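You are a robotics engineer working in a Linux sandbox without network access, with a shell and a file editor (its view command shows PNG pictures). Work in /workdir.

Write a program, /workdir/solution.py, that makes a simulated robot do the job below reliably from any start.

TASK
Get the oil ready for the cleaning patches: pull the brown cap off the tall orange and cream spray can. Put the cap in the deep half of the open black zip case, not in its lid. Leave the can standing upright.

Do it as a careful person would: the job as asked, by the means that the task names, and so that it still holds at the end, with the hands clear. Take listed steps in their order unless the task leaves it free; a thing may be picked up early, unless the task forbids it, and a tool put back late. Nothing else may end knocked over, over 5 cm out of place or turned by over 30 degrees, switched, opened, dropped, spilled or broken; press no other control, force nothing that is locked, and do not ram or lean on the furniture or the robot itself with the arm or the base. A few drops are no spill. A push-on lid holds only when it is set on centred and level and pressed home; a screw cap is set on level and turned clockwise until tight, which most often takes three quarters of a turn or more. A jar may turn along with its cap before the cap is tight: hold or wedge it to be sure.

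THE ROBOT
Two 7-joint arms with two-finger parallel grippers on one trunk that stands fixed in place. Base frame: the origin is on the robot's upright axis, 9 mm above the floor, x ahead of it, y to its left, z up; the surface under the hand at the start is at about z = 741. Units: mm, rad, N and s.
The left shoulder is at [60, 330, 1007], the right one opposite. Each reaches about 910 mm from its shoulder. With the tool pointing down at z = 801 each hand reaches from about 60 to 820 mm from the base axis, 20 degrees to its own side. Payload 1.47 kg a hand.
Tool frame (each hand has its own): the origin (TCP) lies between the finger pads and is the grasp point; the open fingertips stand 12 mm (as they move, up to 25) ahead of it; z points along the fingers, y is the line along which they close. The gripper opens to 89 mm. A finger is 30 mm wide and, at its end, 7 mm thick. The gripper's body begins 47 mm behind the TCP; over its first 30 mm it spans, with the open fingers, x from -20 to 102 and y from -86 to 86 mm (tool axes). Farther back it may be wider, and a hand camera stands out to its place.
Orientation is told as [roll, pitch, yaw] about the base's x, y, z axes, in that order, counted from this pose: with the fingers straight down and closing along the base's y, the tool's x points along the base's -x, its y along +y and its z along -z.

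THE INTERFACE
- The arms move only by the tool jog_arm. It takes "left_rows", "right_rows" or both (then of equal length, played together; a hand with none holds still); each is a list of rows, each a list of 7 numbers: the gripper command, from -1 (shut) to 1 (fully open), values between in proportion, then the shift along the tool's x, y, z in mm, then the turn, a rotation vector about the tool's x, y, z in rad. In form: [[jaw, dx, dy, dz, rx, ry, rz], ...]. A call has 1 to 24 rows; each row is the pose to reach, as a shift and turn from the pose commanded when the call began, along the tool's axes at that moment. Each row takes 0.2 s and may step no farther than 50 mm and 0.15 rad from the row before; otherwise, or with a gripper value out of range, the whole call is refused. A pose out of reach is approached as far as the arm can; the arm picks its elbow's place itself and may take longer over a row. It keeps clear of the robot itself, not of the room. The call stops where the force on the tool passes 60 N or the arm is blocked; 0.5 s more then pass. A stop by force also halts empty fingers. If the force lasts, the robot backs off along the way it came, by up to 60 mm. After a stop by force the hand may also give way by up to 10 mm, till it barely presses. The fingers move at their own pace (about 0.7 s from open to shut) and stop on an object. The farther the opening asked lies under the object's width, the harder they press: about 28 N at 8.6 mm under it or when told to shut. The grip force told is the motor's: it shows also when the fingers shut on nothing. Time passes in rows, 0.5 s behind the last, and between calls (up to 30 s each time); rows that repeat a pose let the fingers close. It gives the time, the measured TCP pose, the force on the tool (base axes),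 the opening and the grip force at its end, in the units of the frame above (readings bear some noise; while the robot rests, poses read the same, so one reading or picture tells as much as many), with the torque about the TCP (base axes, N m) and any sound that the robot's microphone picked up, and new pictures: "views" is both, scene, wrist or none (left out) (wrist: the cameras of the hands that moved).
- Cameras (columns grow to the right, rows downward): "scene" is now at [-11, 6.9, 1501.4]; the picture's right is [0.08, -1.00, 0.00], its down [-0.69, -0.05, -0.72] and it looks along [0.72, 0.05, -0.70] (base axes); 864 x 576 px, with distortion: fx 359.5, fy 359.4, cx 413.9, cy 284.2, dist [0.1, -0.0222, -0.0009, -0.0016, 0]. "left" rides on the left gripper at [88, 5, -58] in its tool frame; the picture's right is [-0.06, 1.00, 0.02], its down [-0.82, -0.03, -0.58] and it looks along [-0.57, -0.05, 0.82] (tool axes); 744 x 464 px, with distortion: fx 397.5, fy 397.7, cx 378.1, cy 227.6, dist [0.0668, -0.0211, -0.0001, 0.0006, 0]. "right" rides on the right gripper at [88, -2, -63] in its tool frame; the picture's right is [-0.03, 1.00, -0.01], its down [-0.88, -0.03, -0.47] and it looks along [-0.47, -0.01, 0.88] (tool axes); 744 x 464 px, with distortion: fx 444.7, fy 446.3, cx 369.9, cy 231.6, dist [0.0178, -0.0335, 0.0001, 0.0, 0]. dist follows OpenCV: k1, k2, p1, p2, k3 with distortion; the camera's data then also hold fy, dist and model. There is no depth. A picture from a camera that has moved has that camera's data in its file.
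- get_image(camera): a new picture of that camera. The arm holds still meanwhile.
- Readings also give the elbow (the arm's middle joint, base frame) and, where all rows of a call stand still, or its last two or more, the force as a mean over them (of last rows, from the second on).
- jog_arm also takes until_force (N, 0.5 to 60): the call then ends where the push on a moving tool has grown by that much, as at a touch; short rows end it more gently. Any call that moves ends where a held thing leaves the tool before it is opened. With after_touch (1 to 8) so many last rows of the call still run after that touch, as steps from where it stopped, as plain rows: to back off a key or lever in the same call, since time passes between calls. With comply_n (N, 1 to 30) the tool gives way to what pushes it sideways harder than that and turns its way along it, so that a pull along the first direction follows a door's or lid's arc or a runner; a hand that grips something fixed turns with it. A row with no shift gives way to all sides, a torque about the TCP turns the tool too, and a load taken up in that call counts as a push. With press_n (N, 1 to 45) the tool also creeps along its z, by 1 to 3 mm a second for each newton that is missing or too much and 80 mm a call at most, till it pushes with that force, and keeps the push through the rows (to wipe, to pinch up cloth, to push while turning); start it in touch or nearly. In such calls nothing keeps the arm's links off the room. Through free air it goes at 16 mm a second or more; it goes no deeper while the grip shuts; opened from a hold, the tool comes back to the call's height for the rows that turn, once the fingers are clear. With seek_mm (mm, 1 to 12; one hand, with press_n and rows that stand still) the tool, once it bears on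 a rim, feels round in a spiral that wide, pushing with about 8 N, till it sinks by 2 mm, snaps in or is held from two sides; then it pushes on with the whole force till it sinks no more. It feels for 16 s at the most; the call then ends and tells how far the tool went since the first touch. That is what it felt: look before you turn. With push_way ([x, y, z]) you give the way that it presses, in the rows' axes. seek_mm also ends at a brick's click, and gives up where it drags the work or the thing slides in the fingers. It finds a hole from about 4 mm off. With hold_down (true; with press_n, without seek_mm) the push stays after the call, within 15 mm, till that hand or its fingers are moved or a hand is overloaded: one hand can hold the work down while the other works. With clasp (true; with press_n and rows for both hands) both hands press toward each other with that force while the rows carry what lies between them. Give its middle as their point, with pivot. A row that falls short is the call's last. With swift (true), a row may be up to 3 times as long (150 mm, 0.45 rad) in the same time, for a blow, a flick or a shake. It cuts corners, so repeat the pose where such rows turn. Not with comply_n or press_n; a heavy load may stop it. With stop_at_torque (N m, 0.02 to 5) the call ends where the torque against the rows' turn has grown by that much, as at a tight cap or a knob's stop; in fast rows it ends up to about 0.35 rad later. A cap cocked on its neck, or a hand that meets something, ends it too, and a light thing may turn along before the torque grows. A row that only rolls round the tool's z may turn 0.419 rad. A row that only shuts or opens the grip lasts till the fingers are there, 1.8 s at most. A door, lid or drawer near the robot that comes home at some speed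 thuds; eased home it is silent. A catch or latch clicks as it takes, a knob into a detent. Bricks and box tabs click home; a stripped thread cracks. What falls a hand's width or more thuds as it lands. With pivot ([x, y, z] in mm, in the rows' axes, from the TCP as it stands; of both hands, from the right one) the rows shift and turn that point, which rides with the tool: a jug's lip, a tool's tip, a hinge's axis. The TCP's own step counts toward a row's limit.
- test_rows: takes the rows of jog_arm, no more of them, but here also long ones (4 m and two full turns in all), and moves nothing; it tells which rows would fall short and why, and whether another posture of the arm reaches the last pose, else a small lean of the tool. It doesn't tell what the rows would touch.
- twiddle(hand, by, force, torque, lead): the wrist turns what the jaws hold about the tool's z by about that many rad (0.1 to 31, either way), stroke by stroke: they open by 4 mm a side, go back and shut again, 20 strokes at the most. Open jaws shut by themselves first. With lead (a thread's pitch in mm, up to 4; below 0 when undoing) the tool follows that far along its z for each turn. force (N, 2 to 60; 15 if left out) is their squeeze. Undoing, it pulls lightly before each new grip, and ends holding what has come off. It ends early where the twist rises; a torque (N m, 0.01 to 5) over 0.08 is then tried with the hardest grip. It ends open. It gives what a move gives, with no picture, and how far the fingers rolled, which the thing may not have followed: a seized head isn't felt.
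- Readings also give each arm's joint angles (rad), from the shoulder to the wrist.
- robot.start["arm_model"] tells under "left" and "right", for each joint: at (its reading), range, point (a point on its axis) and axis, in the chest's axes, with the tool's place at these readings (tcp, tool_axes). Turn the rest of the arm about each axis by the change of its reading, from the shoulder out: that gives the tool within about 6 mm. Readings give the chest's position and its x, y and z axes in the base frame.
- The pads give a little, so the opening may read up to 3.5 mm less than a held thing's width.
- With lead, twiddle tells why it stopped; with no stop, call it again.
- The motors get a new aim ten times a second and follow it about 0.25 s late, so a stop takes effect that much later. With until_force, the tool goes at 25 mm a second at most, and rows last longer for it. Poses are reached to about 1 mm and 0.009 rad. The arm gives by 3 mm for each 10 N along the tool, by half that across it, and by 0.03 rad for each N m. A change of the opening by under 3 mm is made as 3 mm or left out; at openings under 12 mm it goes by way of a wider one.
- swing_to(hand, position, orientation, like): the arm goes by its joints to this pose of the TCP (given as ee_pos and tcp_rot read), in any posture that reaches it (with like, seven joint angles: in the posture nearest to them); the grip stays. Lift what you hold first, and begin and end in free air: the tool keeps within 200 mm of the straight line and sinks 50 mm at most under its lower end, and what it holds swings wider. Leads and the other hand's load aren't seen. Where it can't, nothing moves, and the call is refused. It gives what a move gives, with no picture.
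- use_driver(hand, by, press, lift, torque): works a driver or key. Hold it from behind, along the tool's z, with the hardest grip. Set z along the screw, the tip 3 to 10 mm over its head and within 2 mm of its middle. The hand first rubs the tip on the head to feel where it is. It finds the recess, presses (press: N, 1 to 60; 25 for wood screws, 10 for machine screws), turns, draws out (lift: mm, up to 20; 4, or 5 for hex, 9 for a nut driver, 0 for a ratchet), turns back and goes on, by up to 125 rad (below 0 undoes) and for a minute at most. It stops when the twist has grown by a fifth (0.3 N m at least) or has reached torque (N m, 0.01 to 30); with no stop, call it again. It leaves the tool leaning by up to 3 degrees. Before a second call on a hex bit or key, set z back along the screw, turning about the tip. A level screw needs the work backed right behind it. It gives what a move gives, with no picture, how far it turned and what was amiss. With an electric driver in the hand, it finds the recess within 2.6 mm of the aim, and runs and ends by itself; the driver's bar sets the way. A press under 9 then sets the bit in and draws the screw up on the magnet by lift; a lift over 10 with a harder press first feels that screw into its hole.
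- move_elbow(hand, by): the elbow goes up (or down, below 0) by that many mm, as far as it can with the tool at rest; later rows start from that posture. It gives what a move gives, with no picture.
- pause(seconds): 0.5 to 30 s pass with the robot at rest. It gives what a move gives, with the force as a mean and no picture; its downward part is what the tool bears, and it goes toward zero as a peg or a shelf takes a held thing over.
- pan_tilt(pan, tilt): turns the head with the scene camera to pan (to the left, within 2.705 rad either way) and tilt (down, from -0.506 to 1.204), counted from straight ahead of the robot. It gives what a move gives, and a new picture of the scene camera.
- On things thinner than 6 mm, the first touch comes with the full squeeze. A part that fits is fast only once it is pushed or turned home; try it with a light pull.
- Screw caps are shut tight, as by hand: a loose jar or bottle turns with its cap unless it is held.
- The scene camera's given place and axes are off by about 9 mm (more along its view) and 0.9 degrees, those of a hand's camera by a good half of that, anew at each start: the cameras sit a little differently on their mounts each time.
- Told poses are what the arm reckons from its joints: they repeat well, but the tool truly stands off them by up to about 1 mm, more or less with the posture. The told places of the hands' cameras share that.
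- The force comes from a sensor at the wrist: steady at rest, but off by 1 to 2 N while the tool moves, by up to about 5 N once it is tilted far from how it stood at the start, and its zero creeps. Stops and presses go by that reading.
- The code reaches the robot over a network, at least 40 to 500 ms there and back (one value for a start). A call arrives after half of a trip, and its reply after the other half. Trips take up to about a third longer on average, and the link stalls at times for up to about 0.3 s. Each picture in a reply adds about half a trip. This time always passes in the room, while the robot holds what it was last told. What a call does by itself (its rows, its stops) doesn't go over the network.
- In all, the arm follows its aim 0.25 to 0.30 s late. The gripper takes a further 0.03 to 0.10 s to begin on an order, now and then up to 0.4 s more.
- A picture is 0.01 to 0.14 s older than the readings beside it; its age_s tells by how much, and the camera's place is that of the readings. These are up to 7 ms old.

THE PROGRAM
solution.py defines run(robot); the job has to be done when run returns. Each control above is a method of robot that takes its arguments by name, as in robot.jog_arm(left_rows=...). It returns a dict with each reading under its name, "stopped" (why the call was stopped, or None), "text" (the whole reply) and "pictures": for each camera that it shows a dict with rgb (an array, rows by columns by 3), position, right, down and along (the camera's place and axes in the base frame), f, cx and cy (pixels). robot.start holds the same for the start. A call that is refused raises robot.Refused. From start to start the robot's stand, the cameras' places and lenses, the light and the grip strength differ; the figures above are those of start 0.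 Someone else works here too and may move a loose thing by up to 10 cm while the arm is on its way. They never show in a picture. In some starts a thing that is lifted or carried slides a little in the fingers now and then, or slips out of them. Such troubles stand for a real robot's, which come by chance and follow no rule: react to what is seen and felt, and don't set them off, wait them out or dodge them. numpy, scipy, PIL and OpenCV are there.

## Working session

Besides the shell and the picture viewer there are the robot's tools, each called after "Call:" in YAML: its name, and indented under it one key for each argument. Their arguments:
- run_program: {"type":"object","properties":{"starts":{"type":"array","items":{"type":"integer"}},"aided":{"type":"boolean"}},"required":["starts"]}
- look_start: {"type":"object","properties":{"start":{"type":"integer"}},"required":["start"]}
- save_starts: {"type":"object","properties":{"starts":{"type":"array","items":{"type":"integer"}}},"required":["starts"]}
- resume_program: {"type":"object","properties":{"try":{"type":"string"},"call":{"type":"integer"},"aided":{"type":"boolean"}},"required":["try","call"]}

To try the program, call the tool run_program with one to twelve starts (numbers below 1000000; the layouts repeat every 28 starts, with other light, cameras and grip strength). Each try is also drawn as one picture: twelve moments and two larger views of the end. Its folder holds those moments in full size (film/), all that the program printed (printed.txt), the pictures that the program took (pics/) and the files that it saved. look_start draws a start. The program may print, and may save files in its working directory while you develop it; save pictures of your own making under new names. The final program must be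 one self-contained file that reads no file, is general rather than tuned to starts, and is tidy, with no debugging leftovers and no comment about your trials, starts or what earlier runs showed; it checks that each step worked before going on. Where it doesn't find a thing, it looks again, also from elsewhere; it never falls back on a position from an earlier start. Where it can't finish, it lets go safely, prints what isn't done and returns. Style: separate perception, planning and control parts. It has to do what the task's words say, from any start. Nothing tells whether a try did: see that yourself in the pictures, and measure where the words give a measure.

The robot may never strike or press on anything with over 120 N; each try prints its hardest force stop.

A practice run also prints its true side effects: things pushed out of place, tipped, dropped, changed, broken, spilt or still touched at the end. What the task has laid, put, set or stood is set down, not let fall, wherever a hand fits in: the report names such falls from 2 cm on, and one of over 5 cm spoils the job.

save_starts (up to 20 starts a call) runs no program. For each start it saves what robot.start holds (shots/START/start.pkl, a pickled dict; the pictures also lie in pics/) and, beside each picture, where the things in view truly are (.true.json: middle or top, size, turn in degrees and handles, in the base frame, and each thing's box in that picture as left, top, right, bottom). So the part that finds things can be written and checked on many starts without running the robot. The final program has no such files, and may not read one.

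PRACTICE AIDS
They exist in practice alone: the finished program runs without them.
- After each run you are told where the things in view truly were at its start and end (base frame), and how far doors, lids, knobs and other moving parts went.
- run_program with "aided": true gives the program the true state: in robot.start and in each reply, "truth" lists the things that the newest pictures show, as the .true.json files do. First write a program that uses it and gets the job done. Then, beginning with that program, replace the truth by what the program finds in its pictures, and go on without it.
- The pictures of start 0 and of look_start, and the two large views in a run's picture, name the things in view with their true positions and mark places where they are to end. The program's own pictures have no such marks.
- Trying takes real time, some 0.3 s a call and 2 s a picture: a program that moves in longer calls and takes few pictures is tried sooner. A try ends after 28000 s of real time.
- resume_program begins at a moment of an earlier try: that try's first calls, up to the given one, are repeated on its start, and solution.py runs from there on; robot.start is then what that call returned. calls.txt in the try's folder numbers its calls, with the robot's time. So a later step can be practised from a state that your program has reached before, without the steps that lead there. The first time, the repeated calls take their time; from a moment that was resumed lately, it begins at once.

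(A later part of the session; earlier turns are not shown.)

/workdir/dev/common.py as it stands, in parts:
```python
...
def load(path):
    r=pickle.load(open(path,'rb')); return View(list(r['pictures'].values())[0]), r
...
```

```bash
cd /workdir && cat src/a_head.py src/b_perc.py
```

```text
"""Pull the cap off the oil can, put it in the deep half of the zip case, stand the can back.

The right hand brings the can to a free spot that both arms reach and holds it there. The left hand
pulls the cap off and sets it on the level place inside the case, the lid of the patch tin. The right
hand then stands the can back where it was. Lengths are in mm, angles in rad, in the base frame.
"""
from dataclasses import dataclass, replace
from itertools import cycle

import cv2
import numpy as np
from scipy import ndimage
from scipy.optimize import least_squares
from scipy.spatial.transform import Rotation

# Rough sizes of the things. Their places, heights included, are measured at each start.
RADIUS = 25.8                   # of the can and of its cap
BODY_LENGTH = 131.5             # from the can's foot to the seat of its cap
CAP_LENGTH = 46.0
TIN_RADIUS = 37.5
TIN_HEIGHT = 31.0               # of its lid over the bench
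CASE_HALF = 155.0               # side of each square half of the case
BENCH_Z = 748.0                 # where searches begin; good to about 2 cm
BENCH_AREA = ((200.0, 1060.0), (-640.0, 560.0))

SHOULDER = {"left": np.array([60.0, 330.0, 1007.0]), "right": np.array([60.0, -330.0, 1007.0])}
UP = np.array([0.0, 0.0, 1.0])
TOOL_DOWN = np.diag([-1.0, 1.0, -1.0])


class Trouble(Exception):
    """A step did not work out as planned."""


# ======================================================================================================
# Geometry
# ======================================================================================================

def unit(v):
    return v / np.maximum(np.linalg.norm(v, axis=-1, keepdims=True), 1e-9)


def heading(yaw):
    """The level unit vector, or vectors, at this angle from the base's x."""
    return np.stack([np.cos(yaw), np.sin(yaw), np.zeros_like(yaw)], axis=-1)


def bearing(v):
    return float(np.arctan2(v[1], v[0]))


def flat_distance(a, b):
    return np.linalg.norm((a - b)[..., :2], axis=-1)


def at_height(point, z):
    return np.array([point[0], point[1], z])


def turn(rotvec):
    return Rotation.from_rotvec(rotvec).as_matrix()


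def turn_between(a, b):
    """The smallest rotation that takes direction a to direction b."""
    normal = np.cross(a, b)
    return turn(unit(normal) * np.arctan2(np.linalg.norm(normal), a @ b))


def around(point, reach):
    """The square area about a point."""
    return (point[0] - reach, point[0] + reach), (point[1] - reach, point[1] + reach)


def level_grid(area, z, step):
    """Points that cover an area at one height; rows go with x, columns with y."""
    x, y = np.meshgrid(*(np.arange(low, high + step / 2, step) for low, high in area), indexing="ij")
    return np.stack([x, y, np.full_like(x, z)], axis=-1)


@dataclass(frozen=True)
class Pose:
    """A tool's place and its axes, as columns."""
    place: np.ndarray
    axes: np.ndarray

    def shifted(self, by):
        return Pose(self.place + by, self.axes)


@dataclass(frozen=True)
class Cylinder:
    """The can, its cap or the tin's lid: the middle of its foot end and the way to its other end."""
    foot: np.ndarray
    axis: np.ndarray
    length: float
    radius: float = RADIUS

    def at(self, height):
        return self.foot + height * self.axis

    @property
    def middle(self):
        return self.at(self.length / 2)

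    @property
    def top(self):
        return self.at(self.length)

    @property
    def upright(self):
        return self.axis[2] > 0.9

    def relative_to(self, pose):
        return replace(self, foot=pose.axes.T @ (self.foot - pose.place), axis=pose.axes.T @ self.axis)

    def carried_by(self, pose):
        return replace(self, foot=pose.axes @ self.foot + pose.place, axis=pose.axes @ self.axis)


# ======================================================================================================
# Perception
# ======================================================================================================

LIGHT, WARMTH, REDNESS = range(3)
LIGHTER, DARKER, WARMER = np.array([[1.0, 0.0, 0.0], [-1.0, 0.0, 0.0], [0.0, 1.0, 0.0]])
WHOLE = (0.0, np.inf)


def tones(rgb):
    """Log brightness, red over blue and red over green. Their differences ignore exposure and cast."""
    red, green, blue = np.moveaxis(rgb + 10.0, -1, 0)
    return np.log(np.stack([(red + green + blue) / 3, red / blue, red / green], axis=-1))


def ramp(value, low, high):
    return np.clip((value - low) / (high - low), 0.0, 1.0)


def peak(marks):
    return np.unravel_index(np.argmax(marks), marks.shape)


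class View:
    """A picture with its camera's model."""

    def __init__(self, picture):
        self.rgb = cv2.GaussianBlur(np.asarray(picture["rgb"], np.float32), (0, 0), 0.7)
        self.eye = np.asarray(picture["position"], float)
        self.axes = np.array([picture["right"], picture["down"], picture["along"]], float)
        self.focal = np.array([picture["f"], picture.get("fy", picture["f"])])
        self.centre = np.array([picture["cx"], picture["cy"]])
        self.dist = np.asarray(picture.get("dist", np.zeros(5)), float)

    def project(self, points):
        local = (points - self.eye) @ self.axes.T
        depth = np.maximum(local[..., 2], 1e-3)
        x, y = np.clip(local[..., 0] / depth, -9, 9), np.clip(local[..., 1] / depth, -9, 9)
        k1, k2, p1, p2, k3 = self.dist
        r2 = np.minimum(x * x + y * y, 2.5)     # the lens model only holds within the picture
        gain = 1 + r2 * (k1 + r2 * (k2 + r2 * k3))
        bent = [x * gain + 2 * p1 * x * y + p2 * (r2 + 2 * x * x),
                y * gain + 2 * p2 * x * y + p1 * (r2 + 2 * y * y)]
        return np.stack(bent, axis=-1) * self.focal + self.centre

    def shows(self, pixels, margin=2):
        size = np.array(self.rgb.shape[1::-1])
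        return np.all((pixels >= margin) & (pixels < size - 1 - margin), axis=-1)

    def colours(self, pixels):
        """Colours at a two-dimensional array of pixels."""
        return cv2.remap(self.rgb, pixels.astype(np.float32), None, cv2.INTER_LINEAR,
                         borderMode=cv2.BORDER_REPLICATE)

    def tones_at(self, points):
        """Tones at a two-dimensional array of points, and which of the points are in the picture."""
        pixels = self.project(points)
        return tones(self.colours(pixels)), self.shows(pixels)

    def pixels_per_mm(self, point):
        return self.focal[0] / np.linalg.norm(point - self.eye)


def facing(view, foot, axis):
    """Unit vectors across a cylinder's axis: toward the camera, and sideways as it sees them."""
    side = unit(np.cross(axis, view.eye - foot))
    return np.cross(side, axis), side


# ---- Coarse search: try a shape at many places and see where the colours suit it ----------------------

def masked_mean(values, mask, otherwise):
    count = mask.sum(axis=1)
    return np.where(count > 0, (values * mask).sum(axis=1) / np.maximum(count, 1), otherwise)


def probe(view, feet, axes, heights):
    """Look at many trial cylinders at some heights along them.

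    Gives, by trial and height, the tone of the wall, how well the wall stands out as warmer than what
    lies to both sides of it, and whether it is in the picture.
    """
    front, side = (v[:, None] for v in facing(view, feet, axes))
    spine = feet[:, None] + np.asarray(heights, float)[:, None] * axes[:, None]
    wall, seen = view.tones_at(spine + RADIUS * front)
    steps = []
    for way in (-side, side):
        inner, _ = view.tones_at(spine + RADIUS * (0.78 * way + 0.62 * front))
        outer, _ = view.tones_at(spine + RADIUS * 1.28 * way)
        step = inner - outer
        steps.append(ramp(step[..., WARMTH], 0.0, 0.3) * ramp(np.linalg.norm(step, axis=-1), 0.1, 0.45))
        wall = wall + inner
    return wall / 3, (np.minimum(*steps) + np.mean(steps, axis=0)) / 2, seen


def past_end(view, ends, outward):
    """Tones just beyond the outline of cylinders' ends, tones just within it, and which are in view."""
    front, _ = facing(view, ends, outward)
    sight = unit(ends - view.eye)
    along = np.sum(sight * outward, axis=-1, keepdims=True)
    rim = ends + RADIUS * front * np.sign(along)
    away = unit(outward - along * sight)
    both, seen = view.tones_at(np.stack([rim + 9 * away, rim - 9 * away], axis=1))
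    return both[:, 0], both[:, 1], seen.all(axis=1)


def can_likeness(view, feet, axes, length):
    """From 0 to 1: a brown foot, a cream label and, at full length, a brown cap, on a cooler ground."""
    foot, label, cap = slice(0, 2), slice(2, 7), slice(7, 10)
    wall, stands_out, seen = probe(view, feet, axes, [12, 22, 54, 66, 82, 100, 118, 143, 154, 166])
    cream = [masked_mean(wall[:, label, tone], seen[:, label], 0.0)[:, None] for tone in (LIGHT, REDNESS)]
    brown = ramp(cream[0] - wall[..., LIGHT], 0.05, 0.5) * ramp(wall[..., REDNESS] - cream[1], -0.1, 0.25)
    even = 1 - ramp(np.abs(cream[0] - wall[..., LIGHT]), 0.15, 0.6)
    marks = [masked_mean((stands_out * even)[:, label], seen[:, label], 0.0),
             masked_mean((brown * (0.5 + 0.5 * stands_out))[:, foot], seen[:, foot], 0.3) * 0.75 + 0.25]
    if length > BODY_LENGTH:
        marks.append(masked_mean((stands_out * brown)[:, cap], seen[:, cap], 0.7))
    return np.prod(marks, axis=0) ** (1 / len(marks))


def cap_likeness(view, feet, axes, length):
    """From 0 to 1: an evenly brown body that stands out from its ground on all sides."""
    wall, stands_out, seen = probe(view, feet, axes, length * np.array([0.2, 0.5, 0.8]))
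    tone = wall.mean(axis=1)
    neutral = np.median(tones(view.rgb[::8, ::8]), axis=(0, 1))
    marks = [stands_out.mean(axis=1) * seen.all(axis=1),
             ramp(tone[:, REDNESS] - neutral[REDNESS], 0.15, 0.55),
             1 - ramp(np.ptp(wall[..., LIGHT], axis=1), 0.1, 0.7)]
    for ends, outward in ((feet, -axes), (feet + length * axes, axes)):
        outer, inner, visible = past_end(view, ends, outward)
        marks.append(np.where(visible, ramp((inner - outer)[:, REDNESS], -0.02, 0.3), 0.3))
    return np.prod(marks, axis=0) ** 0.4


def search(view, likeness, length, middles, ways):
    """The best of all cylinders with one of these middles and one of these axes, and its likeness."""
    middles = middles.reshape(-1, 3)
    middles = middles[view.shows(view.project(middles), margin=-80)]
    best, best_mark = None, 0.0
    for axis in ways:
        for first in range(0, len(middles), 20000):
            feet = middles[first:first + 20000] - axis * length / 2
            marks = likeness(view, feet, np.broadcast_to(axis, feet.shape), length)
            if marks.max() > best_mark:
                best, best_mark = Cylinder(feet[marks.argmax()], axis, length), float(marks.max())
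    return best, best_mark


# ---- Fine fit: draw a cylinder's outline onto the edges in the picture --------------------------------

def outline(view, body, part=WHOLE):
    """Pixels on a cylinder's outline between two heights along it, and the outward direction at each."""
    front, side = facing(view, body.foot, body.axis)
    graze = np.arccos(min(body.radius / max((view.eye - body.foot) @ front, 1e-6), 1.0))
    eye_height = (view.eye - body.foot) @ body.axis
    near, far = np.linspace(-graze, graze, 20), np.linspace(graze, 2 * np.pi - graze, 20)
    rims = [near if eye_height > 0 else far, near if eye_height < body.length else far]
    walls = np.arange(3.0, body.length - 2, 3.0)
    heights = np.concatenate([np.repeat([0.0, body.length], 20), walls, walls])[:, None]
    angles = np.concatenate([*rims, np.repeat([-graze, graze], len(walls))])[:, None]
    spokes = np.cos(angles) * front + np.sin(angles) * side
    points = body.at(heights) + body.radius * spokes
    tangents = np.where((heights > 0) & (heights < body.length), body.axis, np.cross(body.axis, spokes))
    pixels = view.project(points)
    normals = unit(view.project(points + 0.1 * tangents) - pixels)[:, ::-1] * [1, -1]
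    normals *= np.sign(np.sum(normals * (pixels - view.project(body.middle)), axis=1, keepdims=True))
    used = (heights[:, 0] >= part[0]) & (heights[:, 0] <= part[1])
    return pixels[used], normals[used]


def nearest_edges(view, pixels, normals, reach, inside):
    """Along each normal, the offset to the clearest edge that has the given tone inside, and its weight."""
    offsets = np.arange(-reach - 4, reach + 4.1, 0.5)
    lines = pixels[:, None] + offsets[:, None] * normals[:, None]
    beside = (normals[:, ::-1] * [1, -1])[:, None]
    rgb = np.mean([view.colours(lines + k * beside) for k in (-3, -1.5, 0, 1.5, 3)], axis=0)
    slope = np.linalg.norm(ndimage.gaussian_filter1d(rgb, 2.0, axis=1, order=1), axis=-1)
    level = ndimage.uniform_filter1d(rgb.mean(axis=-1), 25, axis=1) + 15
    profile = ndimage.gaussian_filter1d(tones(rgb) @ inside, 2.0, axis=1)
    fall = np.roll(profile, 6, axis=1) - np.roll(profile, -6, axis=1)
    strength = np.sqrt(slope / level) * ramp(fall, 0.02, 0.3) * view.shows(lines, margin=4)
    strength *= (np.abs(offsets) <= reach) * (1 - 0.3 * (offsets / reach) ** 2)
    return offsets[strength.argmax(axis=1)], ramp(strength.max(axis=1), 0.01, 0.08)


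def snap(view, outline_for, unknowns, widest, inside):
    """Find the small change that lays an outline on edges at most widest pixels away.

    Gives the change and the share of the outline, as far as that is in view, that then lies on an edge.
    """
    def misfit(change, edges, normals, weights, scale):
        gaps = np.sum((outline_for(change)[0] - edges) * normals, axis=1)
        return np.concatenate([weights * scale * np.arctan(gaps / scale), 0.15 * change])

    change = np.zeros(unknowns)
    for reach in (widest, *np.geomspace(widest, 3.0, 5)):
        pixels, normals = outline_for(change)
        offsets, weights = nearest_edges(view, pixels, normals, reach, inside)
        edges = pixels + offsets[:, None] * normals
        change = least_squares(misfit, change, args=(edges, normals, weights, reach / 3), max_nfev=15).x
    pixels, normals = outline_for(change)
    offsets, weights = nearest_edges(view, pixels, normals, 7.0, inside)
    visible = view.shows(pixels, margin=6)
    on_edge = visible & (np.abs(offsets) <= 2.5) & (weights > 0.3)
    return change, on_edge.sum() / max(visible.sum(), len(pixels) / 4)


def fit(view, guess, slack, tilts=(), part=WHOLE, inside=WARMER):
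    """Fit a cylinder to the picture, from a guess that is good to about slack mm.

    It may shift freely and turn about the given axes. Gives the cylinder and its share on edges.
    """
    tilts = np.reshape(tilts, (-1, 3))

    def moved(change):
        axis = turn(change[3:] @ tilts / 60) @ guess.axis
        return replace(guess, foot=guess.middle + change[:3] - axis * guess.length / 2, axis=axis)

    widest = max(slack * view.pixels_per_mm(guess.middle), 4.0)
    change, share = snap(view, lambda c: outline(view, moved(c), part), 3 + len(tilts), widest, inside)
    return moved(change), share


def find_cylinder(view, likeness, length, ground, lying):
    """The can or cap that stands, or lies, on one of the points given as ground, and a mark for it."""
    ways = heading(np.radians(np.arange(0, 360, 10) if length > CAP_LENGTH else np.arange(0, 180, 20)))
    middles = ground + (RADIUS if lying else length / 2) * UP
    guess, mark = search(view, likeness, length, middles, ways if lying else [UP])
    if mark < 0.5:
        return None, 0.0
    body, share = fit(view, guess, 12.0, tilts=[UP] if lying else ())
    mark = likeness(view, body.foot[None], body.axis[None], length)[0]
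    plausible = abs(body.middle[2] - guess.middle[2]) < 40
    return (body, share + 0.2 * mark) if plausible and share > 0.6 and mark > 0.45 else (None, 0.0)


def find_can(view, length, ground):
    """The standing can, with or without its cap as the length says; None if it is not in view."""
    return find_cylinder(view, can_likeness, length, ground, lying=False)[0]


def find_cap(view, ground):
    """The cap, standing or lying; None if it is not in view."""
    found = [find_cylinder(view, cap_likeness, CAP_LENGTH, ground, lying) for lying in (False, True)]
    return max(found, key=lambda pair: pair[1])[0]


def confirm_cap(view, expected):
    """The cap, measured from close by; None if it is not about where it is expected."""
    cap, share = fit(view, expected, 12.0, tilts=() if expected.upright else [UP])
    return cap if share > 0.6 and np.linalg.norm(cap.middle - expected.middle) < 22 else None


def newly_brown(before, after, z):
    """The place at this height that has turned reddest between two views from one place, if any has."""
    grid = level_grid(BENCH_AREA, z, 4.0)
    (old, _), (new, seen) = before.tones_at(grid), after.tones_at(grid)
    change = ndimage.gaussian_filter((new - old)[..., REDNESS] * seen, 4.0)
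    return grid[peak(change)] if change.max() - np.median(change) > 0.08 else None
```

```bash
cd /workdir && cat src/c_perc1.py src/c_perc2.py src/d_plan.py src/e_ctrl.py
```

```text
# ---- The held can: its label shows how far it has slid through the fingers ----------------------------

def unrolled(view, can, heights, spread):
    """The print on the can's wall, to this angle each side of the camera, and its heights in view."""
    front, side = facing(view, can.foot, can.axis)
    angles = np.arange(-spread, spread, 1 / RADIUS)[:, None]
    wall = can.at(heights[:, None, None]) + RADIUS * (np.cos(angles) * front + np.sin(angles) * side)
    tone, seen = view.tones_at(wall)
    rows = seen.all(axis=1)
    light = tone[rows, :, LIGHT].astype(np.float32)
    return ndimage.gaussian_filter(light, 1.5) - ndimage.gaussian_filter(light, (7.0, 1.5)), heights[rows]


class Label:
    """The print on the side of the can that faces the hand, taken from a view of the whole can."""

    def __init__(self, view, can):
        self.picture, self.heights = unrolled(view, can, np.arange(can.length), 1.25)

    def slide(self, view, expected, part):
        """How far the can lies under its expected place, as this part of it shows; None if unclear."""
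        can, share = fit(view, expected, 10.0, part=part)
        if share > 0.5:
            expected = replace(expected, foot=at_height(can.foot, expected.foot[2]))
        patch, heights = unrolled(view, expected, np.arange(*part), 0.7)
        if not 20 < len(heights) < len(self.heights):
            return None
        match = cv2.matchTemplate(self.picture, patch, cv2.TM_CCOEFF_NORMED)
        return self.heights[peak(match)[0]] - heights[0] if match.max() > 0.45 else None


# ---- A hand camera's true place, from the open fingertips that it sees --------------------------------

def fingertip_edges(gap):
    """Points on the outline of the open fingertips in the tool frame, and points just off each."""
    edges = [((-14.5, 0, -6), (-14.5, 0, 8), (-1, 0, 0), 6), ((-12, 0, 11), (12, 0, 11), (0, 0, 1), 10),
             ((15, 2.5, 11), (15, 6, 11), (0, 0, 1), 5), ((15, 7, 9), (15, 7, -2), (0, 1, 0), 8)]
    points = np.concatenate([np.linspace(first, last, n) for first, last, _, n in edges]) + [0, gap / 2, 0]
    along = np.concatenate([[np.subtract(last, first)] * n for first, last, _, n in edges])
    outward = np.concatenate([[way] * n for _, _, way, n in edges])
    return [np.concatenate([part, part * [1, -1, 1]]) for part in (points, unit(along), outward)]


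def camera_error(view, gap):
    """What to add to the told place of a camera that is given in the tool frame, and the fit's share."""
    points, along, outward = fingertip_edges(gap)
    pixels = view.project(points)
    normals = unit(view.project(points + along) - pixels)[:, ::-1] * [1, -1]
    normals *= np.sign(np.sum(normals * (view.project(points + outward) - pixels), axis=1, keepdims=True))
    across = np.arange(-13.0, 13.1)
    shifts = np.stack(np.meshgrid(across, across, 2 * across), axis=-1).reshape(-1, 3) @ view.axes
    trials = view.project(points + shifts[:, None])
    step = (tones(view.colours(trials + 4 * normals)) - tones(view.colours(trials - 4 * normals)))[..., LIGHT]
    shift = shifts[np.where(view.shows(trials), ramp(step, 0.1, 0.9), 0.4).sum(axis=1).argmax()]
    change, share = snap(view, lambda c: (view.project(points + shift + c), normals), 3, 6.0, DARKER)
    return -(shift + change), share


class HandCamera:
    """Turns a hand's pictures into views, with the camera's place put right."""

    def __init__(self, picture, pose):
        self.mounted = View(picture)
        self.mounted.eye = pose.axes.T @ (self.mounted.eye - pose.place)
        self.mounted.axes = self.mounted.axes @ pose.axes
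        self.error, self.share = np.zeros(3), 0.6

    def calibrate(self, picture, gap):
        """Add a picture of the open fingers. They stay dark while what lies behind them changes."""
        if self.share < 0.9:
            self.mounted.rgb = np.maximum(self.mounted.rgb, View(picture).rgb)
            error, share = camera_error(self.mounted, gap)
            if share > self.share:
                self.error, self.share = error, share

    def view(self, picture, pose):
        view = View(picture)
        view.eye = view.eye + pose.axes @ self.error
        return view


# ---- The bench seen from straight above: the case, the tin in it and free room ------------------------

@dataclass(frozen=True)
class Case:
    """The middle of the case's deep half, and the bearing from its lid to there."""
    middle: np.ndarray
    yaw: float


def square_outline(middle, yaw):
    """Points round a half of the case, with their outward normals."""
    normals = np.repeat(heading(yaw + np.arange(4) * np.pi / 2), 13, axis=0)
    spread = np.tile(np.linspace(-0.38, 0.38, 13), 4)[:, None] * np.cross(UP, normals)
    return middle + CASE_HALF * (normals / 2 + spread), normals


def outline_marks(light, step, points, normals, reach, contrast):
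    """At each cell of a plan, the share of an outline about it at which the light rises outward."""
    size = int(np.abs(points[:, :2]).max() / step + reach / step + 2)
    padded = np.pad(light, size, constant_values=np.nan)

    def seen_from(offset):
        row, column = np.rint(offset[:2] / step).astype(int) + size
        return padded[row:row + light.shape[0], column:column + light.shape[1]]

    total = np.zeros_like(light)
    for point, normal in zip(points, normals):
        rise = seen_from(point + reach * normal) - seen_from(point - reach * normal)
        total += np.nan_to_num(np.clip(rise / contrast, -1.0, 1.0))
    return total / len(points)


def plan_of(view, area, z, step):
    """A grid of points at one height and the light seen at each; not a number where out of view."""
    grid = level_grid(area, z, step)
    tone, seen = view.tones_at(grid)
    return grid, np.where(seen, ndimage.gaussian_filter(tone[..., LIGHT], 0.7), np.nan)


def find_case(view, area, z):
    """The open case is two dark-rimmed squares side by side; the deep half is the darker one."""
    step = 4.0
    grid, light = plan_of(view, area, z, step)
    best, best_mark = None, 0.6
    for yaw in np.radians(np.arange(0, 180, 4)):
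        halves = [way * CASE_HALF / 2 * heading(yaw) for way in (1, -1)]
        points, normals = np.concatenate([square_outline(half, yaw) for half in halves], axis=1)
        outer = np.abs(points @ heading(yaw)) > 5
        marks = outline_marks(light, step, points[outer], normals[outer], 7.0, 0.4)
        if marks.max() > best_mark:
            best, best_mark = grid[peak(marks)] + halves, marks.max()
    if best is None:
        return None
    deep, lid = sorted(best, key=lambda half: np.nanpercentile(light[flat_distance(grid, half) < 60], 30))
    return Case(deep, bearing(deep - lid))


def find_tin(view, near, reach):
    """The tin's lid, a level disc lighter than the case's lining, within reach of a point."""
    step = 1.5
    spokes = heading(np.linspace(0, 2 * np.pi, 40, endpoint=False))
    best, best_mark = None, 0.45
    for rise in np.linspace(-0.14, 0.14, 9) * (view.eye[2] - near[2]):
        grid, light = plan_of(view, around(near, reach + TIN_RADIUS + 5), near[2] + rise, step)
        marks = outline_marks(light, step, TIN_RADIUS * spokes, -spokes, 2.5, 0.2)
        if marks.max() > best_mark:
            best, best_mark = grid[peak(marks)], marks.max()
    if best is None:
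        return None
    lid, share = fit(view, Cylinder(best, UP, 0.0, TIN_RADIUS), 3.0, inside=LIGHTER)
    return lid.foot if share > 0.55 and flat_distance(lid.foot, near) < reach else None


def find_deep_half(view, case):
    """The case again, from a near view of the dark square of its deep half; None if that is not there."""
    step = 2.0
    grid, light = plan_of(view, around(case.middle, CASE_HALF), case.middle[2], step)
    best, best_mark = None, 0.35
    for yaw in case.yaw + np.radians(np.arange(-12, 13, 4)):
        marks = outline_marks(light, step, *square_outline(np.zeros(3), yaw), 9.0, 0.8)
        marks[flat_distance(grid, case.middle) > 55] = 0.0
        if marks.max() > best_mark:
            best, best_mark = Case(grid[peak(marks)], yaw), marks.max()
    return best


def free_room(view, z):
    """A grid of points on the bench, and how far each lies from any dark thing or marked edge."""
    step = 4.0
    grid = level_grid(BENCH_AREA, z, step)
    tone, seen = view.tones_at(grid)
    edges = np.linalg.norm([ndimage.gaussian_gradient_magnitude(tone[..., k], 1.2) for k in range(3)], axis=0)
    dark = tone[..., LIGHT] < np.percentile(tone[..., LIGHT][seen], 80) - 0.9
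    return grid, step * ndimage.distance_transform_edt(seen & (edges < 0.07) & ~dark)


# ======================================================================================================
# Planning
# ======================================================================================================

SIDE_PITCH = np.radians(33)     # the fingers point this far below level when they hold the can
GRIP_HEIGHT = 95.0              # on the can: the pads stay off the cap, the hand clears low things
GRIP_SHORT = 8.0                # of the can's axis, which keeps the palm off the can
UNDER_FINGERS = (10.0, 72.0)    # the part of a held can that the hand's camera sees well
CAP_GRIP_RISE = 9.0             # of the grasp point over the cap's middle
CARRY_HEIGHT = 48.0             # clears the low things that lie near the can
STRETCH = 40.0                  # the can is carried this far between two looks at it
PULL_LENGTH = 60.0              # takes the cap clear of the spray button
WRIST_BEHIND = 224.0            # level distance from the can to the wrist
WRIST_ROOM = 250.0              # the wrist keeps this far from its shoulder
LEFT_REACH = 655.0              # from its shoulder, with the fingers down over the can
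HANDY_SPOT = np.array([440.0, -150.0, 0.0])     # about here both hands work at ease
# Where the hand stops to look as it closes in on the can: how far behind and over the grip.
FAR, NEAR, CLOSE, AT_HAND = (220.0, 90.0), (115.0, 50.0), (50.0, 20.0), (12.0, 0.0)


def hand_axes(yaw, pitch):
    """Fingers pointing this far below level on a bearing, with the hand's camera under or behind them."""
    return turn(yaw * UP) @ turn([0.0, pitch - np.pi / 2, 0.0]) @ TOOL_DOWN


def down_axes(camera_yaw, lean=0.0):
    """Fingers pointing down, leaning toward the hand's camera, which stands out on this bearing."""
    return hand_axes(camera_yaw + np.pi, np.pi / 2 + lean)


PARKED = {"left": Pose(np.array([390.0, 480.0, 1090.0]), down_axes(-1.2)),
          "right": Pose(np.array([350.0, -400.0, 1080.0]), hand_axes(0.0, 1.1))}


def approach_yaw(foot):
    """Straight out from the right shoulder; for a near can, turned left till the wrist has room."""
    out = (foot - SHOULDER["right"])[:2]
    wrist_way = np.linspace(WRIST_BEHIND, WRIST_BEHIND + FAR[0], 9)[:, None]
    for yaw in bearing(out) + np.radians(np.arange(0, 60)):
        if np.linalg.norm(out - wrist_way * heading(yaw)[:2], axis=1).min() >= WRIST_ROOM:
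            break
    return yaw


def side_grip(foot, back=0.0, rise=0.0):
    """The right hand round a can that stands on this point, or drawn back and raised from there."""
    yaw = approach_yaw(foot)
    place = foot + (GRIP_HEIGHT + rise) * UP - (GRIP_SHORT + back) * heading(yaw)
    return Pose(place, hand_axes(yaw, SIDE_PITCH))


def held_foot(pose):
    """The foot of the can that the right hand holds in this pose, unless it has slid."""
    return pose.place + GRIP_SHORT * heading(bearing(pose.axes[:, 2])) - GRIP_HEIGHT * UP


def carry_path(start, end):
    """Points a stretch apart from one place to another, by the lane that the hand takes to the far one."""
    near, far = sorted([start, end], key=lambda foot: flat_distance(foot, SHOULDER["right"]))
    corner = far - heading(approach_yaw(far)) * flat_distance(near, far) / 2
    points = [start]
    for first, last in ((start, corner), (corner, end)):
        points += list(np.linspace(first, last, int(np.ceil(flat_distance(first, last) / STRETCH)) + 1)[1:])
    return points


def top_grip(cap, camera_yaw=0.0):
    """The left hand round the cap from above; a cap that is not upright is taken across its axis."""
    if not cap.upright:
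        camera_yaw = bearing(cap.axis * np.copysign(1.0, cap.axis[0]))
    return Pose(cap.middle + CAP_GRIP_RISE * UP, down_axes(camera_yaw))


def overlook(camera, point, distance):
    """The left hand's pose in which its camera looks down on a point."""
    axes = down_axes(0.0, lean=0.3)
    return Pose(point - axes @ (camera.mounted.eye + distance * camera.mounted.axes[2]), axes)


def work_spot(grid, clearance):
    """A free place where the left hand reaches the can's cap and the right hand its side, if any."""
    reached = flat_distance(grid, SHOULDER["left"]) < LEFT_REACH
    reached &= flat_distance(grid, SHOULDER["right"]) > WRIST_ROOM + 70
    marks = np.minimum(clearance, 70.0) - 0.2 * flat_distance(grid, HANDY_SPOT)
    best = peak(np.where(reached, marks, -np.inf))
    return grid[best] if clearance[best] > RADIUS + 12 else None


def cap_seat(case, tin):
    """Where the cap is to stand: on the tin's lid, a little toward the middle of the deep half."""
    inward = at_height(case.middle - tin, 0.0)
    return tin + unit(inward) * min(0.3 * np.linalg.norm(inward), 9.0)


def steps_through(start, goals, step):
    """Poses from one pose through the goals, no farther apart than the step and a row's turn."""
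    poses = []
    for goal in goals:
        shift, spin = goal.place - start.place, Rotation.from_matrix(goal.axes @ start.axes.T).as_rotvec()
        count = int(np.ceil(max(np.linalg.norm(shift) / step, np.linalg.norm(spin) / 0.12, 1)))
        poses += [Pose(start.place + part * shift, turn(part * spin) @ start.axes)
                  for part in np.arange(1, count + 1) / count]
        start = goal
    return poses


# ======================================================================================================
# Control
# ======================================================================================================

OPEN, WIDE, AJAR, SHUT = 1.0, 0.65, 0.45, -1.0
BRISK, STEADY, SLOW, CREEP, FEEL = 40.0, 25.0, 12.0, 2.5, 1.0       # mm a row
ROWS_A_CALL = 24


class Link:
    """The robot and its latest readings."""

    def __init__(self, robot):
        self.robot = robot
        self.readings = dict(robot.start)

    def call(self, control, **arguments):
        try:
            reply = getattr(self.robot, control)(**arguments)
        except self.robot.Refused as refusal:
            raise Trouble(f"{control} was refused: {refusal}") from refusal
        self.readings.update(reply)
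        return reply

    def look_round(self, pan, tilt):
        return View(self.call("pan_tilt", pan=pan, tilt=tilt)["pictures"]["scene"])


class Hand:
    """One arm with its gripper and camera."""

    def __init__(self, link, side):
        self.link, self.side, self.jaw = link, side, OPEN
        self.camera = HandCamera(link.readings["pictures"][side], self.pose)

    def reading(self, name):
        return np.array(self.link.readings[f"{self.side}_{name}"], float)

    @property
    def pose(self):
        axes = Rotation.from_euler("xyz", self.reading("tcp_rot")).as_matrix() @ TOOL_DOWN
        return Pose(self.reading("ee_pos"), axes)

    @property
    def holds(self):
        """Whether the fingers are shut on something about as wide as the can and its cap."""
        return self.jaw == SHUT and 1.3 * RADIUS < self.reading("finger_gap") < 2.5 * RADIUS

    def look(self):
        picture = self.link.call("get_image", camera=self.side)["pictures"][self.side]
        if self.jaw == OPEN:
            self.camera.calibrate(picture, self.reading("finger_gap"))
        return self.camera.view(picture, self.pose)

    def play(self, poses, **options):
        """Go through the poses in one call. Gives the reason if the call was stopped."""
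        here = self.pose
        rows = [[self.jaw, *(here.axes.T @ (pose.place - here.place)).tolist(),
                 *Rotation.from_matrix(here.axes.T @ pose.axes).as_rotvec().tolist()] for pose in poses]
        return self.link.call("jog_arm", **{f"{self.side}_rows": rows}, **options)["stopped"]

    def travel(self, goals, step, **options):
        """Go through the goals, keeping hold of any load. Gives the reason if it was stopped."""
        poses = steps_through(self.pose, goals, step)
        for first in range(0, len(poses), ROWS_A_CALL):
            stretch = poses[first:first + ROWS_A_CALL]
            stopped = self.play(stretch, **options)
            if self.jaw == SHUT and not self.holds:
                raise Trouble(f"the {self.side} hand lost what it held")
            if stopped:
                return stopped
            if np.linalg.norm(self.pose.place - stretch[-1].place) > 12:
                raise Trouble(f"the {self.side} hand fell short of its goal")
        return None

    def move(self, *goals, step=BRISK, **options):
        stopped = self.travel(goals, step, **options)
        if stopped:
            raise Trouble(stopped)

    def touch_down(self, expected):
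        """Sink till the load rests. A touch that comes well over the expected pose must repeat."""
        if self.pose.place[2] > expected.place[2] + 15:
            self.travel([expected.shifted(12.0 * UP)], CREEP, until_force=2.0)
        while True:
            height = self.pose.place[2]
            if not self.travel([expected.shifted(-25.0 * UP)], FEEL, until_force=1.5):
                raise Trouble(f"nothing bears the {self.side} hand's load")
            if not expected.place[2] + 4 < self.pose.place[2] < height - 2:
                return

    def set_jaw(self, jaw):
        self.jaw = jaw
        self.play([self.pose] * 2)

    def grip(self):
        self.set_jaw(SHUT)
        if not self.holds:
            raise Trouble(f"the {self.side} hand's grip failed")

    def park(self):
        """Draw back along the fingers, rise, and clear the head camera's view. Empty fingers open."""
        if self.jaw == SHUT and not self.holds:
            self.set_jaw(AJAR)
        here, parked = self.pose, PARKED[self.side]
        if np.linalg.norm(here.place - parked.place) > 15:
            drawn_back = here.shifted(-np.clip(1020.0 - here.place[2], 0.0, 130.0) * here.axes[:, 2])
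            raised = drawn_back.shifted(max(990.0 - drawn_back.place[2], 0.0) * UP)
            self.move(drawn_back, raised, parked, step=STEADY if self.holds else BRISK)
        if self.jaw not in (OPEN, SHUT):
            self.set_jaw(OPEN)
```

```bash
cd /workdir && cat dev/wrap.py dev/faults.py dev/fsel.py dev/lg.sh dev/mk.sh dev/common.py
```

```text
# ---- dev wrapper: logs every call ----
import pickle, traceback, time as _time
_run = run
LOG = open('log.txt', 'w', buffering=1)
np.set_printoptions(precision=1, suppress=True, linewidth=250)
def _short(x):
    if isinstance(x, Cylinder): return f'Cyl({x.foot},{np.round(100*x.axis).astype(int)})'
    if isinstance(x, Case): return f'Case({x.middle},{np.degrees(x.yaw):.0f})'
    if isinstance(x, tuple): return '(' + ', '.join(map(_short, x)) + ')'
    if isinstance(x, float): return f'{x:.2f}'
    return str(x)
_depth = [0]
def _traced(name, f):
    def g(*a, **k):
        _depth[0] += 1; t = _time.process_time()
        try: r = f(*a, **k)
        finally: _depth[0] -= 1
        if not _depth[0]: print(f'     > {name} {_short(r)} {_time.process_time()-t:.1f}s', file=LOG)
        return r
    return g
for _n in 'find_can find_cap fit find_case find_tin find_deep_half camera_error work_spot confirm_cap newly_brown'.split():
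    if _n in globals(): globals()[_n] = _traced(_n, globals()[_n])
Label.slide = _traced('slide', Label.slide)
def _step(name, f):
    def g(*a, **k):
        print('==', name, file=LOG)
        try: return f(*a, **k)
        except Trouble as t: print('!! TROUBLE', t, file=LOG); raise
    return g
for _n in 'take_can close_in move_can stand_can release_can pull_cap locate_case stow_cap pick_up_cap clear_hands erect_can let_go'.split():
    if hasattr(Job, _n): setattr(Job, _n, _step(_n, getattr(Job, _n)))
class _Spy:
    def __init__(s, r): s.r = r; s.start = r.start; s.Refused = r.Refused; s.n = 0
    def __getattr__(s, name):
        def f(**k):
            if 'HOOK' in globals(): k = HOOK(s, name, k) or k
            r = getattr(s.r, name)(**k); s.n += 1
            line = f'{s.n} {name} '
            for h in ('left', 'right'):
                if h + '_rows' in k and name == 'jog_arm' or k.get('hand') == h:
                    line += f"{h[0].upper()} t{r['time_s']} {r[h+'_ee_pos']} {np.round(r[h+'_tcp_rot'],2).tolist()} F{r[h+'_force']} gap {r[h+'_finger_gap']} {r[h+'_finger_force']} q{np.array(r[h+'_joint angles'])} el{np.round(r[h+'_elbow']).astype(int)}"
            if r.get('stopped'): line += ' STOP ' + r['stopped'][:110]
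            if r.get('heard'): line += ' HEARD ' + str(r['heard'])
            if name == 'test_rows': line += r['text'][:300]
            print(line, k.get('camera', ''), file=LOG)
            if r.get('pictures'): pickle.dump(r, open(f'p{s.n:03d}.pkl', 'wb'))
            if r.get('truth'): print('        truth', [(t['name'][-7:], t['centre'], t.get('tilt')) for t in r['truth'] if t['name'] in ('gun oil can', 'gun oil can cap', 'patch tin lid') and 'centre' in t], file=LOG)
            return r
        return f
def run(robot):
    pickle.dump(robot.start, open('p000.pkl', 'wb'))
    try: _run(_Spy(robot))
    except Exception: traceback.print_exc(file=LOG); raise


# ---- dev only: deliberate faults, chosen by the layout's start pose, to test the recovery ----
_state = {'n': 0, 'done': False}
def _loosen(s, h, jaw=0.25):
    s.r.jog_arm(**{h + '_rows': [[jaw, 0, 0, 0, 0, 0, 0]] * 3}); s.r.jog_arm(**{h + '_rows': [[-1, 0, 0, 0, 0, 0, 0]] * 2}); s.n += 2
    print('## FAULT', h, file=LOG); _state['done'] = True
def HOOK(s, name, k):
    if name != 'jog_arm' or _state['done']: return
    can = [t['centre'] for t in s.start['truth'] if t['name'] == 'gun oil can'][0]
    kind, nth, rows = FAULTS.get(int(can[1]), (None, 0, 0))
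    names = [f.name for f in traceback.extract_stack()]
    hand = {'out': 'right', 'back': 'right', 'cap': 'left', 'pull': 'left'}.get(kind)
    want = {'out': ('bring_can', 'hold_can_over'), 'back': ('return_can', 'hold_can_over'), 'cap': ('stow_cap',), 'pull': ('pull_cap', 'move')}.get(kind, ('-',))
    if all(w in names for w in want) and k.get(hand + '_rows', [[0]])[0][0] == -1:
        _state['n'] += 1
        if _state['n'] == nth:
            if rows:
                s.r.jog_arm(**{hand + '_rows': k[hand + '_rows'][:rows]}); s.n += 1
                k = {hand + '_rows': [[-1, 0, 0, 0, 0, 0, 0]]}
            _loosen(s, hand, 0.3)
            return k
FAULTS = {-243: ('out', 3, 0), -331: ('back', 5, 0), -233: ('cap', 1, 4), -62: ('cap', 1, 15), -284: ('pull', 1, 2)}
#!/bin/bash
sed 's/ q\[.*el\[[^]]*\]//; s/jog_arm //; s/stopped in row/r/; s/: the force on the tool changed.*//; s/\.0\([],]\)/\1/g; s/, / /g' $1/log.txt | awk '/truth/{ if ($0!=last) print; last=$0; next} {print}' | tr -d "'" | cut -c1-220
#!/bin/bash
# mk.sh [extra dev files]: builds solution.py from src plus the given dev files
cd /workdir && cat src/*.py "$@" > solution.py && python -m py_compile solution.py && rm -rf __pycache__ && wc -l solution.py
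import pickle, json, glob, time, sys
import numpy as np
np.set_printoptions(precision=1,suppress=True,linewidth=220)
exec(''.join(open(f).read() for f in sorted(glob.glob('/workdir/src/*.py'))))
RUNS=[0,1,2,4,5,6,7,8,9,10,11,12]
def load(path):
    r=pickle.load(open(path,'rb')); return View(list(r['pictures'].values())[0]), r
def tr(things,name):
    t=[t for t in things if t['name']==name and 'centre' in t]
    return np.array([*t[0]['centre'][:2],t[0]['foot_top_z'][0]]) if t else None
def start_truth(i): return json.load(open(f'/workdir/shots/{i}/pics/000_scene.true.json'))['things']
def draw(view,*bodies):
    im=(255*(view.rgb/255)**0.7).astype('u1').copy()
    for k,b in enumerate(bodies):
        if b is None: continue
        for p in outline(view,b)[0]: cv2.circle(im,tuple(int(round(x)) for x in p),1,[(0,255,0),(255,0,255),(0,255,255)][k%3],-1)
    return im
def montage(ims,cols,w,out='/workdir/pics/v.png'):
    from PIL import Image
    h=int(w*ims[0].shape[0]/ims[0].shape[1]); W=Image.new('RGB',(w*cols,h*((len(ims)+cols-1)//cols)))
    for j,x in enumerate(ims): W.paste(Image.fromarray(x).resize((w,h)),((j%cols)*w,(j//cols)*h))
    W.save(out)
def mount(i,h):
    s=pickle.load(open(f'/workdir/shots/{i}/start.pkl','rb')); v0=View(s['pictures'][h])
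    R=Rotation.from_euler('xyz',s[h+'_tcp_rot']).as_matrix()@TOOL_DOWN
    return R.T@(v0.eye-s[h+'_ee_pos']), v0.axes@R
def tool_of(i,h,v):
    e,C=mount(i,h); Rt=v.axes.T@C; return Pose(v.eye-Rt@e,Rt)
def calib(i,h,paths):
    e,C=mount(i,h); pics=[list(pickle.load(open(p,'rb'))['pictures'].values())[0] for p in paths]
    pics.append(pickle.load(open(f'/workdir/shots/{i}/start.pkl','rb'))['pictures'][h])
    p=dict(pics[0],rgb=np.max([q['rgb'] for q in pics],axis=0),position=e,right=C[0],down=C[1],along=C[2])
    return camera_error(View(p),88.8)
def loadc(i,h,path,err):
    v,r=load(path); T=tool_of(i,h,v); v.eye=v.eye+T.axes@err; return v,r,T
```

```bash
cd /workdir && cat runs/009_start29/printed.txt; dev/lg.sh runs/009_start29 | grep -n -A200 "== pull_cap" | cut -c1-200 | head -150
```

```text
Trouble: the cap is not seen in the case
Trouble: the right hand fell short of its goal
The can has slipped in the fingers.
Done: the cap is in the deep half of the case and the can stands upright in its place.
123:== pull_cap
124-54 L t69.6 [391.7 -151.8 989.8] [-0 0 -1.92] F[-0.1 0.4 -0.3] gap 88.7 0.2 
125-        truth [(oil can [391 -156 815] 0) (can cap [390 -155 895] 0) (tin lid [386 148 772] 0)]
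126-55 get_image  left
127-        truth [(oil can [391 -156 815] 0) (can cap [391 -156 895] 0) (tin lid [386 148 772] 0)]
128-     > camera_error ([-7.6  1.4  8.1] 0.91) 0.2s
129-     > confirm_cap Cyl([ 391.2 -153.1  874.4],[  0   0 100]) 0.1s
130-56 L t74.1 [391.6 -153.3 907.4] [0 -0.01 -1.91] F[0.1 0 0] gap 88.7 0.0 
131-57 L t75.5 [391.5 -153.3 907.5] [0 -0.01 -1.91] F[-0.2 0.4 0.1] gap 51.7 22.8 
132-58 L t78.2 [391.1 -153.2 930.3] [-0 0 -1.91] F[0.1 0.1 -0.5] gap 51.7 22.7 HEARD pop 
133-        truth [(oil can [391 -156 815] 0) (can cap [390 -155 918] 0) (tin lid [386 148 772] 0)]
134-59 L t79.6 [390.6 -153.6 965.7] [0 0 -1.92] F[0 0.1 -0.3] gap 51.7 22.3 
135-        truth [(oil can [391 -156 815] 0) (can cap [390 -156 954] 1) (tin lid [386 148 772] 0)]
136-== stow_cap
137-60 L t82.9 [373.7 147.3 902.8] [0 -0 3.14] F[0.1 0.4 -0.4] gap 51.7 22.8 
138-        truth [(oil can [391 -156 815] 0) (can cap [371 148 890] 0) (tin lid [386 148 772] 0)]
139-61 get_image  left
140-     > find_tin [388.1 147.2 775.7] 0.1s
141-62 L t84.5 [394.7 154.5 847.4] [-0 0 -3.14] F[-0.3 0.2 -0.1] gap 51.7 22.8 
142-        truth [(oil can [391 -156 815] 0) (can cap [391 155 836] 1) (tin lid [386 148 772] 0)]
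143-63 L t87.5 [393.6 152.1 820.1] [-0 0 -3.14] F[0 0.3 0] gap 51.7 22.8 
144-        truth [(oil can [391 -156 815] 0) (can cap [390 153 809] 1) (tin lid [386 148 772] 0)]
145-64 L t90.6 [393.7 152.9 810.7] [-0 0 -3.14] F[0.5 0.2 1.2] gap 51.7 22.7 STOP r 12 (left hand)
146-        truth [(oil can [391 -156 815] 0) (can cap [391 153 799] 1) (tin lid [387 148 772] 1)]
147-65 L t91.9 [392.7 152.8 810.5] [-0 0 -3.14] F[-0.1 0.1 0] gap 64.9 0.2 
148-        truth [(oil can [391 -156 815] 0) (can cap [390 153 799] 0) (tin lid [387 148 772] 0)]
149-66 L t93.3 [394.1 154 908.3] [0.01 -0 3.14] F[0.1 -0.2 0] gap 64.9 0.0 
150-67 get_image  left
151-     > find_cap None 0.2s
152-!! TROUBLE the cap is not seen in the case
153-== clear_hands
154-68 L t97.3 [389.7 479.8 1090.1] [0 -0 1.95] F[0.4 -0.2 -0.1] gap 64.9 0.1 
155-69 L t98.8 [389.3 479.1 1090] [0 -0 1.95] F[0.1 0 -0.1] gap 88.7 0.1 
156-70 L t103.9 [391.8 -152.2 991.5] [0 0 -1.92] F[-0.1 0.3 0] gap 88.7 0.0 
157-71 get_image  left
158-     > confirm_cap None 0.1s
159-72 L t105.1 [392.1 -151.6 965.6] [0 -0 -1.92] F[0 0 0.3] gap 88.7 0.1 
160-73 get_image  left
161-     > confirm_cap None 0.2s
162-== take_can
163-== move_can
164-74 R t107.2 [389.7 -160.1 892.2] [0 -1 1.22] F[4 -2.1 0.6] gap 52.4 22.4 
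165-        truth [(oil can [391 -156 866] 0) (can cap [390 153 799] 0) (tin lid [387 148 772] 0)]
166-75 get_image  right
167-        truth [(oil can [392 -156 866] 0) (can cap [390 153 799] 0) (tin lid [387 148 772] 0)]
168-     > slide -1.00 0.1s
169-76 R t109.0 [419.2 -181 892.2] [-0.01 -1 1.11] F[4 -1.7 0.6] gap 52.4 21.9 
170-        truth [(oil can [422 -177 866] 1) (can cap [390 153 799] 0) (tin lid [387 148 772] 0)]
171-77 get_image  right
172-     > slide 0.00 0.1s
173-78 R t111.3 [436.5 -192.2 893.7] [-0.07 -1 1.06] F[-16.8 10 1.7] gap 56.1 22.9 
174-        truth [(oil can [441 -191 871] 9) (can cap [390 153 799] 0) (tin lid [387 148 772] 0)]
175-!! TROUBLE the right hand fell short of its goal
176-== clear_hands
177-79 L t116.8 [387.6 480.2 1092.3] [0.01 -0.01 1.93] F[-0.3 -0.7 0.2] gap 88.7 0.1 
178-        truth [(oil can [453 -203 873] 12) (can cap [390 153 799] 0) (tin lid [387 148 772] 0)]
179-== take_can
180-== move_can
181-80 R t117.6 [449.3 -203.3 891.9] [0 -0.99 0.99] F[4.2 -1.6 0.3] gap 60.5 23.0 
182-        truth [(oil can [454 -203 872] 12) (can cap [390 153 799] 0) (tin lid [387 148 772] 0)]
183-81 get_image  right
184-     > slide None 0.2s
185-## FAULT right
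186-84 R t121.6 [480 -222.5 892.7] [-0 -0.99 0.87] F[4.2 -1.9 -0.2] gap 60.5 22.7 
187-        truth [(oil can [485 -222 873] 12) (can cap [390 153 799] 0) (tin lid [387 148 772] 0)]
188-85 get_image  right
189-     > slide 96.00 0.1s
190-== stand_can
191-86 R t125.6 [479.4 -222.1 855.7] [0 -0.99 0.87] F[4.2 -1.7 0.1] gap 60.5 22.7 
192-        truth [(oil can [484 -222 836] 12) (can cap [390 153 799] 0) (tin lid [387 148 772] 0)]
193-87 R t130.5 [479.8 -221.9 837.7] [-0 -0.99 0.87] F[4.3 -1.9 1.9] gap 60.5 22.4 STOP r 21 (right hand)
194-        truth [(oil can [485 -222 818] 12) (tin lid [387 148 772] 0) (can cap [390 153 799] 0)]
195-88 get_image  right
196-     > slide None 0.1s
197-== release_can
198-89 R t132.1 [479.8 -221.9 837.7] [-0 -0.99 0.88] F[4.1 -1.7 1.8] gap 64.9 0.0 
199-        truth [(oil can [482 -227 815] 0) (tin lid [387 148 772] 0) (can cap [390 153 799] 0)]
200-90 R t133.4 [479.8 -221.9 837.7] [-0 -0.99 0.88] F[4.1 -1.8 1.8] gap 88.7 0.0 
201-91 R t135.2 [442 -267 875.9] [-0 -0.99 0.88] F[4.3 -1.7 1.8] gap 88.7 0.0 
202-        truth [(oil can [482 -227 815] 0)]
203-== close_in
204-92 R t136.3 [406.2 -309.8 894.2] [0 -1 0.88] F[4.5 -1.6 1.6] gap 88.7 0.1 
205-93 get_image  right
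206-     > camera_error ([ 0.2 -2.2 -0.2] 0.84) 0.3s
207-     > find_can Cyl([ 485.4 -219.3  736.7],[  0   0 100]) 0.2s
208-94 R t140.7 [448 -263.9 851] [0 -1 0.86] F[4.2 -1.8 1.7] gap 88.7 0.2 
209-95 get_image  right
210-     > camera_error ([ 0.3 -2.1 -0.3] 0.82) 0.3s
211-     > fit (Cyl([ 480.3 -227.5  736.7],[  0   0 100]) 0.83) 0.1s
212-96 R t143.2 [467.1 -242.9 831.5] [-0.01 -0.99 0.87] F[4.5 -2 1.8] gap 88.7 0.1 
213-        truth [(oil can [482 -227 815] 0) (tin lid [387 148 772] 0)]
214-97 get_image  right
215-     > camera_error ([ 0.3 -2.1 -0.3] 0.82) 0.2s
216-     > fit (Cyl([ 480.9 -227.1  736.7],[  0   0 100]) 1.00) 0.1s
217-98 R t144.9 [476.1 -233 832.4] [0 -1 0.87] F[4.3 -2 1.4] gap 88.7 0.0 
218-        truth [(oil can [482 -227 815] 0) (tin lid [387 148 772] 0) (can cap [390 153 799] 0)]
219-99 R t146.4 [475.9 -232.8 832.4] [0 -1 0.87] F[4.3 -2 1.6] gap 52.7 22.2 
220-100 R t148.1 [479.5 -221.7 879.7] [0 -1 0.87] F[4.2 -1.9 -0.4] gap 52.7 22.5 
221-        truth [(oil can [485 -216 862] 0) (can cap [390 153 799] 0) (tin lid [387 148 772] 0)]
222-101 get_image  right
223-        truth [(oil can [486 -215 863] 0) (can cap [390 153 799] 0) (tin lid [387 148 772] 0)]
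224-     > slide -4.00 0.1s
225-102 R t149.8 [511.2 -240.6 879.3] [0 -0.99 0.78] F[4.5 -2 -0.4] gap 52.7 23.4 
226-        truth [(oil can [517 -235 862] 0)]
227-103 get_image  right
228-        truth [(oil can [518 -236 862] 0)]
229-     > slide -4.00 0.1s
230-104 R t151.3 [541.9 -258.8 880.1] [0 -0.99 0.7] F[4.2 -1.6 -0.7] gap 52.7 22.9 
231-        truth [(oil can [549 -254 863] 0)]
232-105 get_image  right
233-     > slide -4.00 0.1s
234-106 R t153.1 [573.1 -276.8 879.6] [-0.01 -1 0.62] F[4.4 -1.6 -1.2] gap 52.7 22.8 
235-        truth [(oil can [580 -273 862] 0)]
236-107 get_image  right
237-        truth [(oil can [580 -272 863] 0)]
238-     > slide -5.00 0.1s
239-108 R t154.8 [604.7 -295.3 879.4] [0 -0.99 0.54] F[3.8 -1.5 -1.2] gap 52.7 22.7 
240-        truth [(oil can [612 -292 862] 0)]
241-109 get_image  right
242-     > slide -4.00 0.1s
243-110 R t156.6 [634.8 -314.2 880.1] [-0 -1 0.45] F[4.2 -1.9 -1.5] gap 52.7 22.7 
244-        truth [(oil can [642 -311 863] 0)]
245-111 get_image  right
246-     > slide -4.00 0.1s
247-112 R t158.3 [667.2 -332.4 879.9] [-0 -1 0.37] F[3.9 -1.6 -1.6] gap 52.4 22.2 
248-        truth [(oil can [676 -330 862] 0)]
249-113 get_image  right
250-     > slide -3.00 0.1s
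251-114 R t160.0 [706.8 -330.7 879.2] [0 -0.99 0.27] F[3.9 -1.4 -1.8] gap 52.4 22.2 
252-        truth [(oil can [716 -329 861] 1)]
253-115 get_image  right
254-        truth [(oil can [716 -329 861] 0)]
255-     > slide -3.00 0.1s
256-116 R t161.8 [745.8 -329.9 880.1] [0.01 -0.99 -0] F[3.4 -1.1 -2.5] gap 52.4 22.3 
257-        truth [(oil can [755 -331 862] 0)]
258-117 get_image  right
259-        truth [(oil can [755 -330 862] 0)]
260-     > slide -3.00 0.1s
261-118 R t163.6 [786.8 -330 879.3] [-0 -1 0] F[3.5 -1 -2.5] gap 52.4 22.3 
262-        truth [(oil can [796 -331 862] 0)]
263-119 get_image  right
264-        truth [(oil can [796 -330 862] 0)]
265-     > slide -3.00 0.1s
266-120 R t165.5 [825.5 -328.3 879.4] [0 -1 0] F[3.2 -1.3 -2.4] gap 52.4 22.0 
267-        truth [(oil can [835 -329 862] 0)]
268-121 get_image  right
269-     > slide -3.00 0.1s
270-122 R t167.2 [865.9 -328.9 879.6] [0 -1 0] F[3 -0.8 -2.4] gap 52.4 22.1 
271-        truth [(oil can [875 -330 862] 0)]
272-123 get_image  right
```

```bash
cd /workdir && cat > dev/t10.py <<'EOF'
exec(open('/workdir/dev/common.py').read())
v,r=load('/workdir/runs/009_start29/p067.pkl')
import re
print([l for l in open('/workdir/runs/009_start29/log.txt') if 'camera_error' in l][:4])
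from PIL import Image
Image.fromarray(np.asarray(r['pictures']['left']['rgb'])).save('/workdir/pics/v.png')
EOF
python dev/t10.py
```

```text
['     > camera_error ([-7.6  1.4  8.1], 0.89) 0.3s\n', '     > camera_error ([ 0.2 -2.2 -0.3], 0.82) 0.2s\n', '     > camera_error ([ 0.3 -2.2 -0.3], 0.85) 0.2s\n', '     > camera_error ([ 0.3 -2.2 -0.3], 0.82) 0.2s\n']
```

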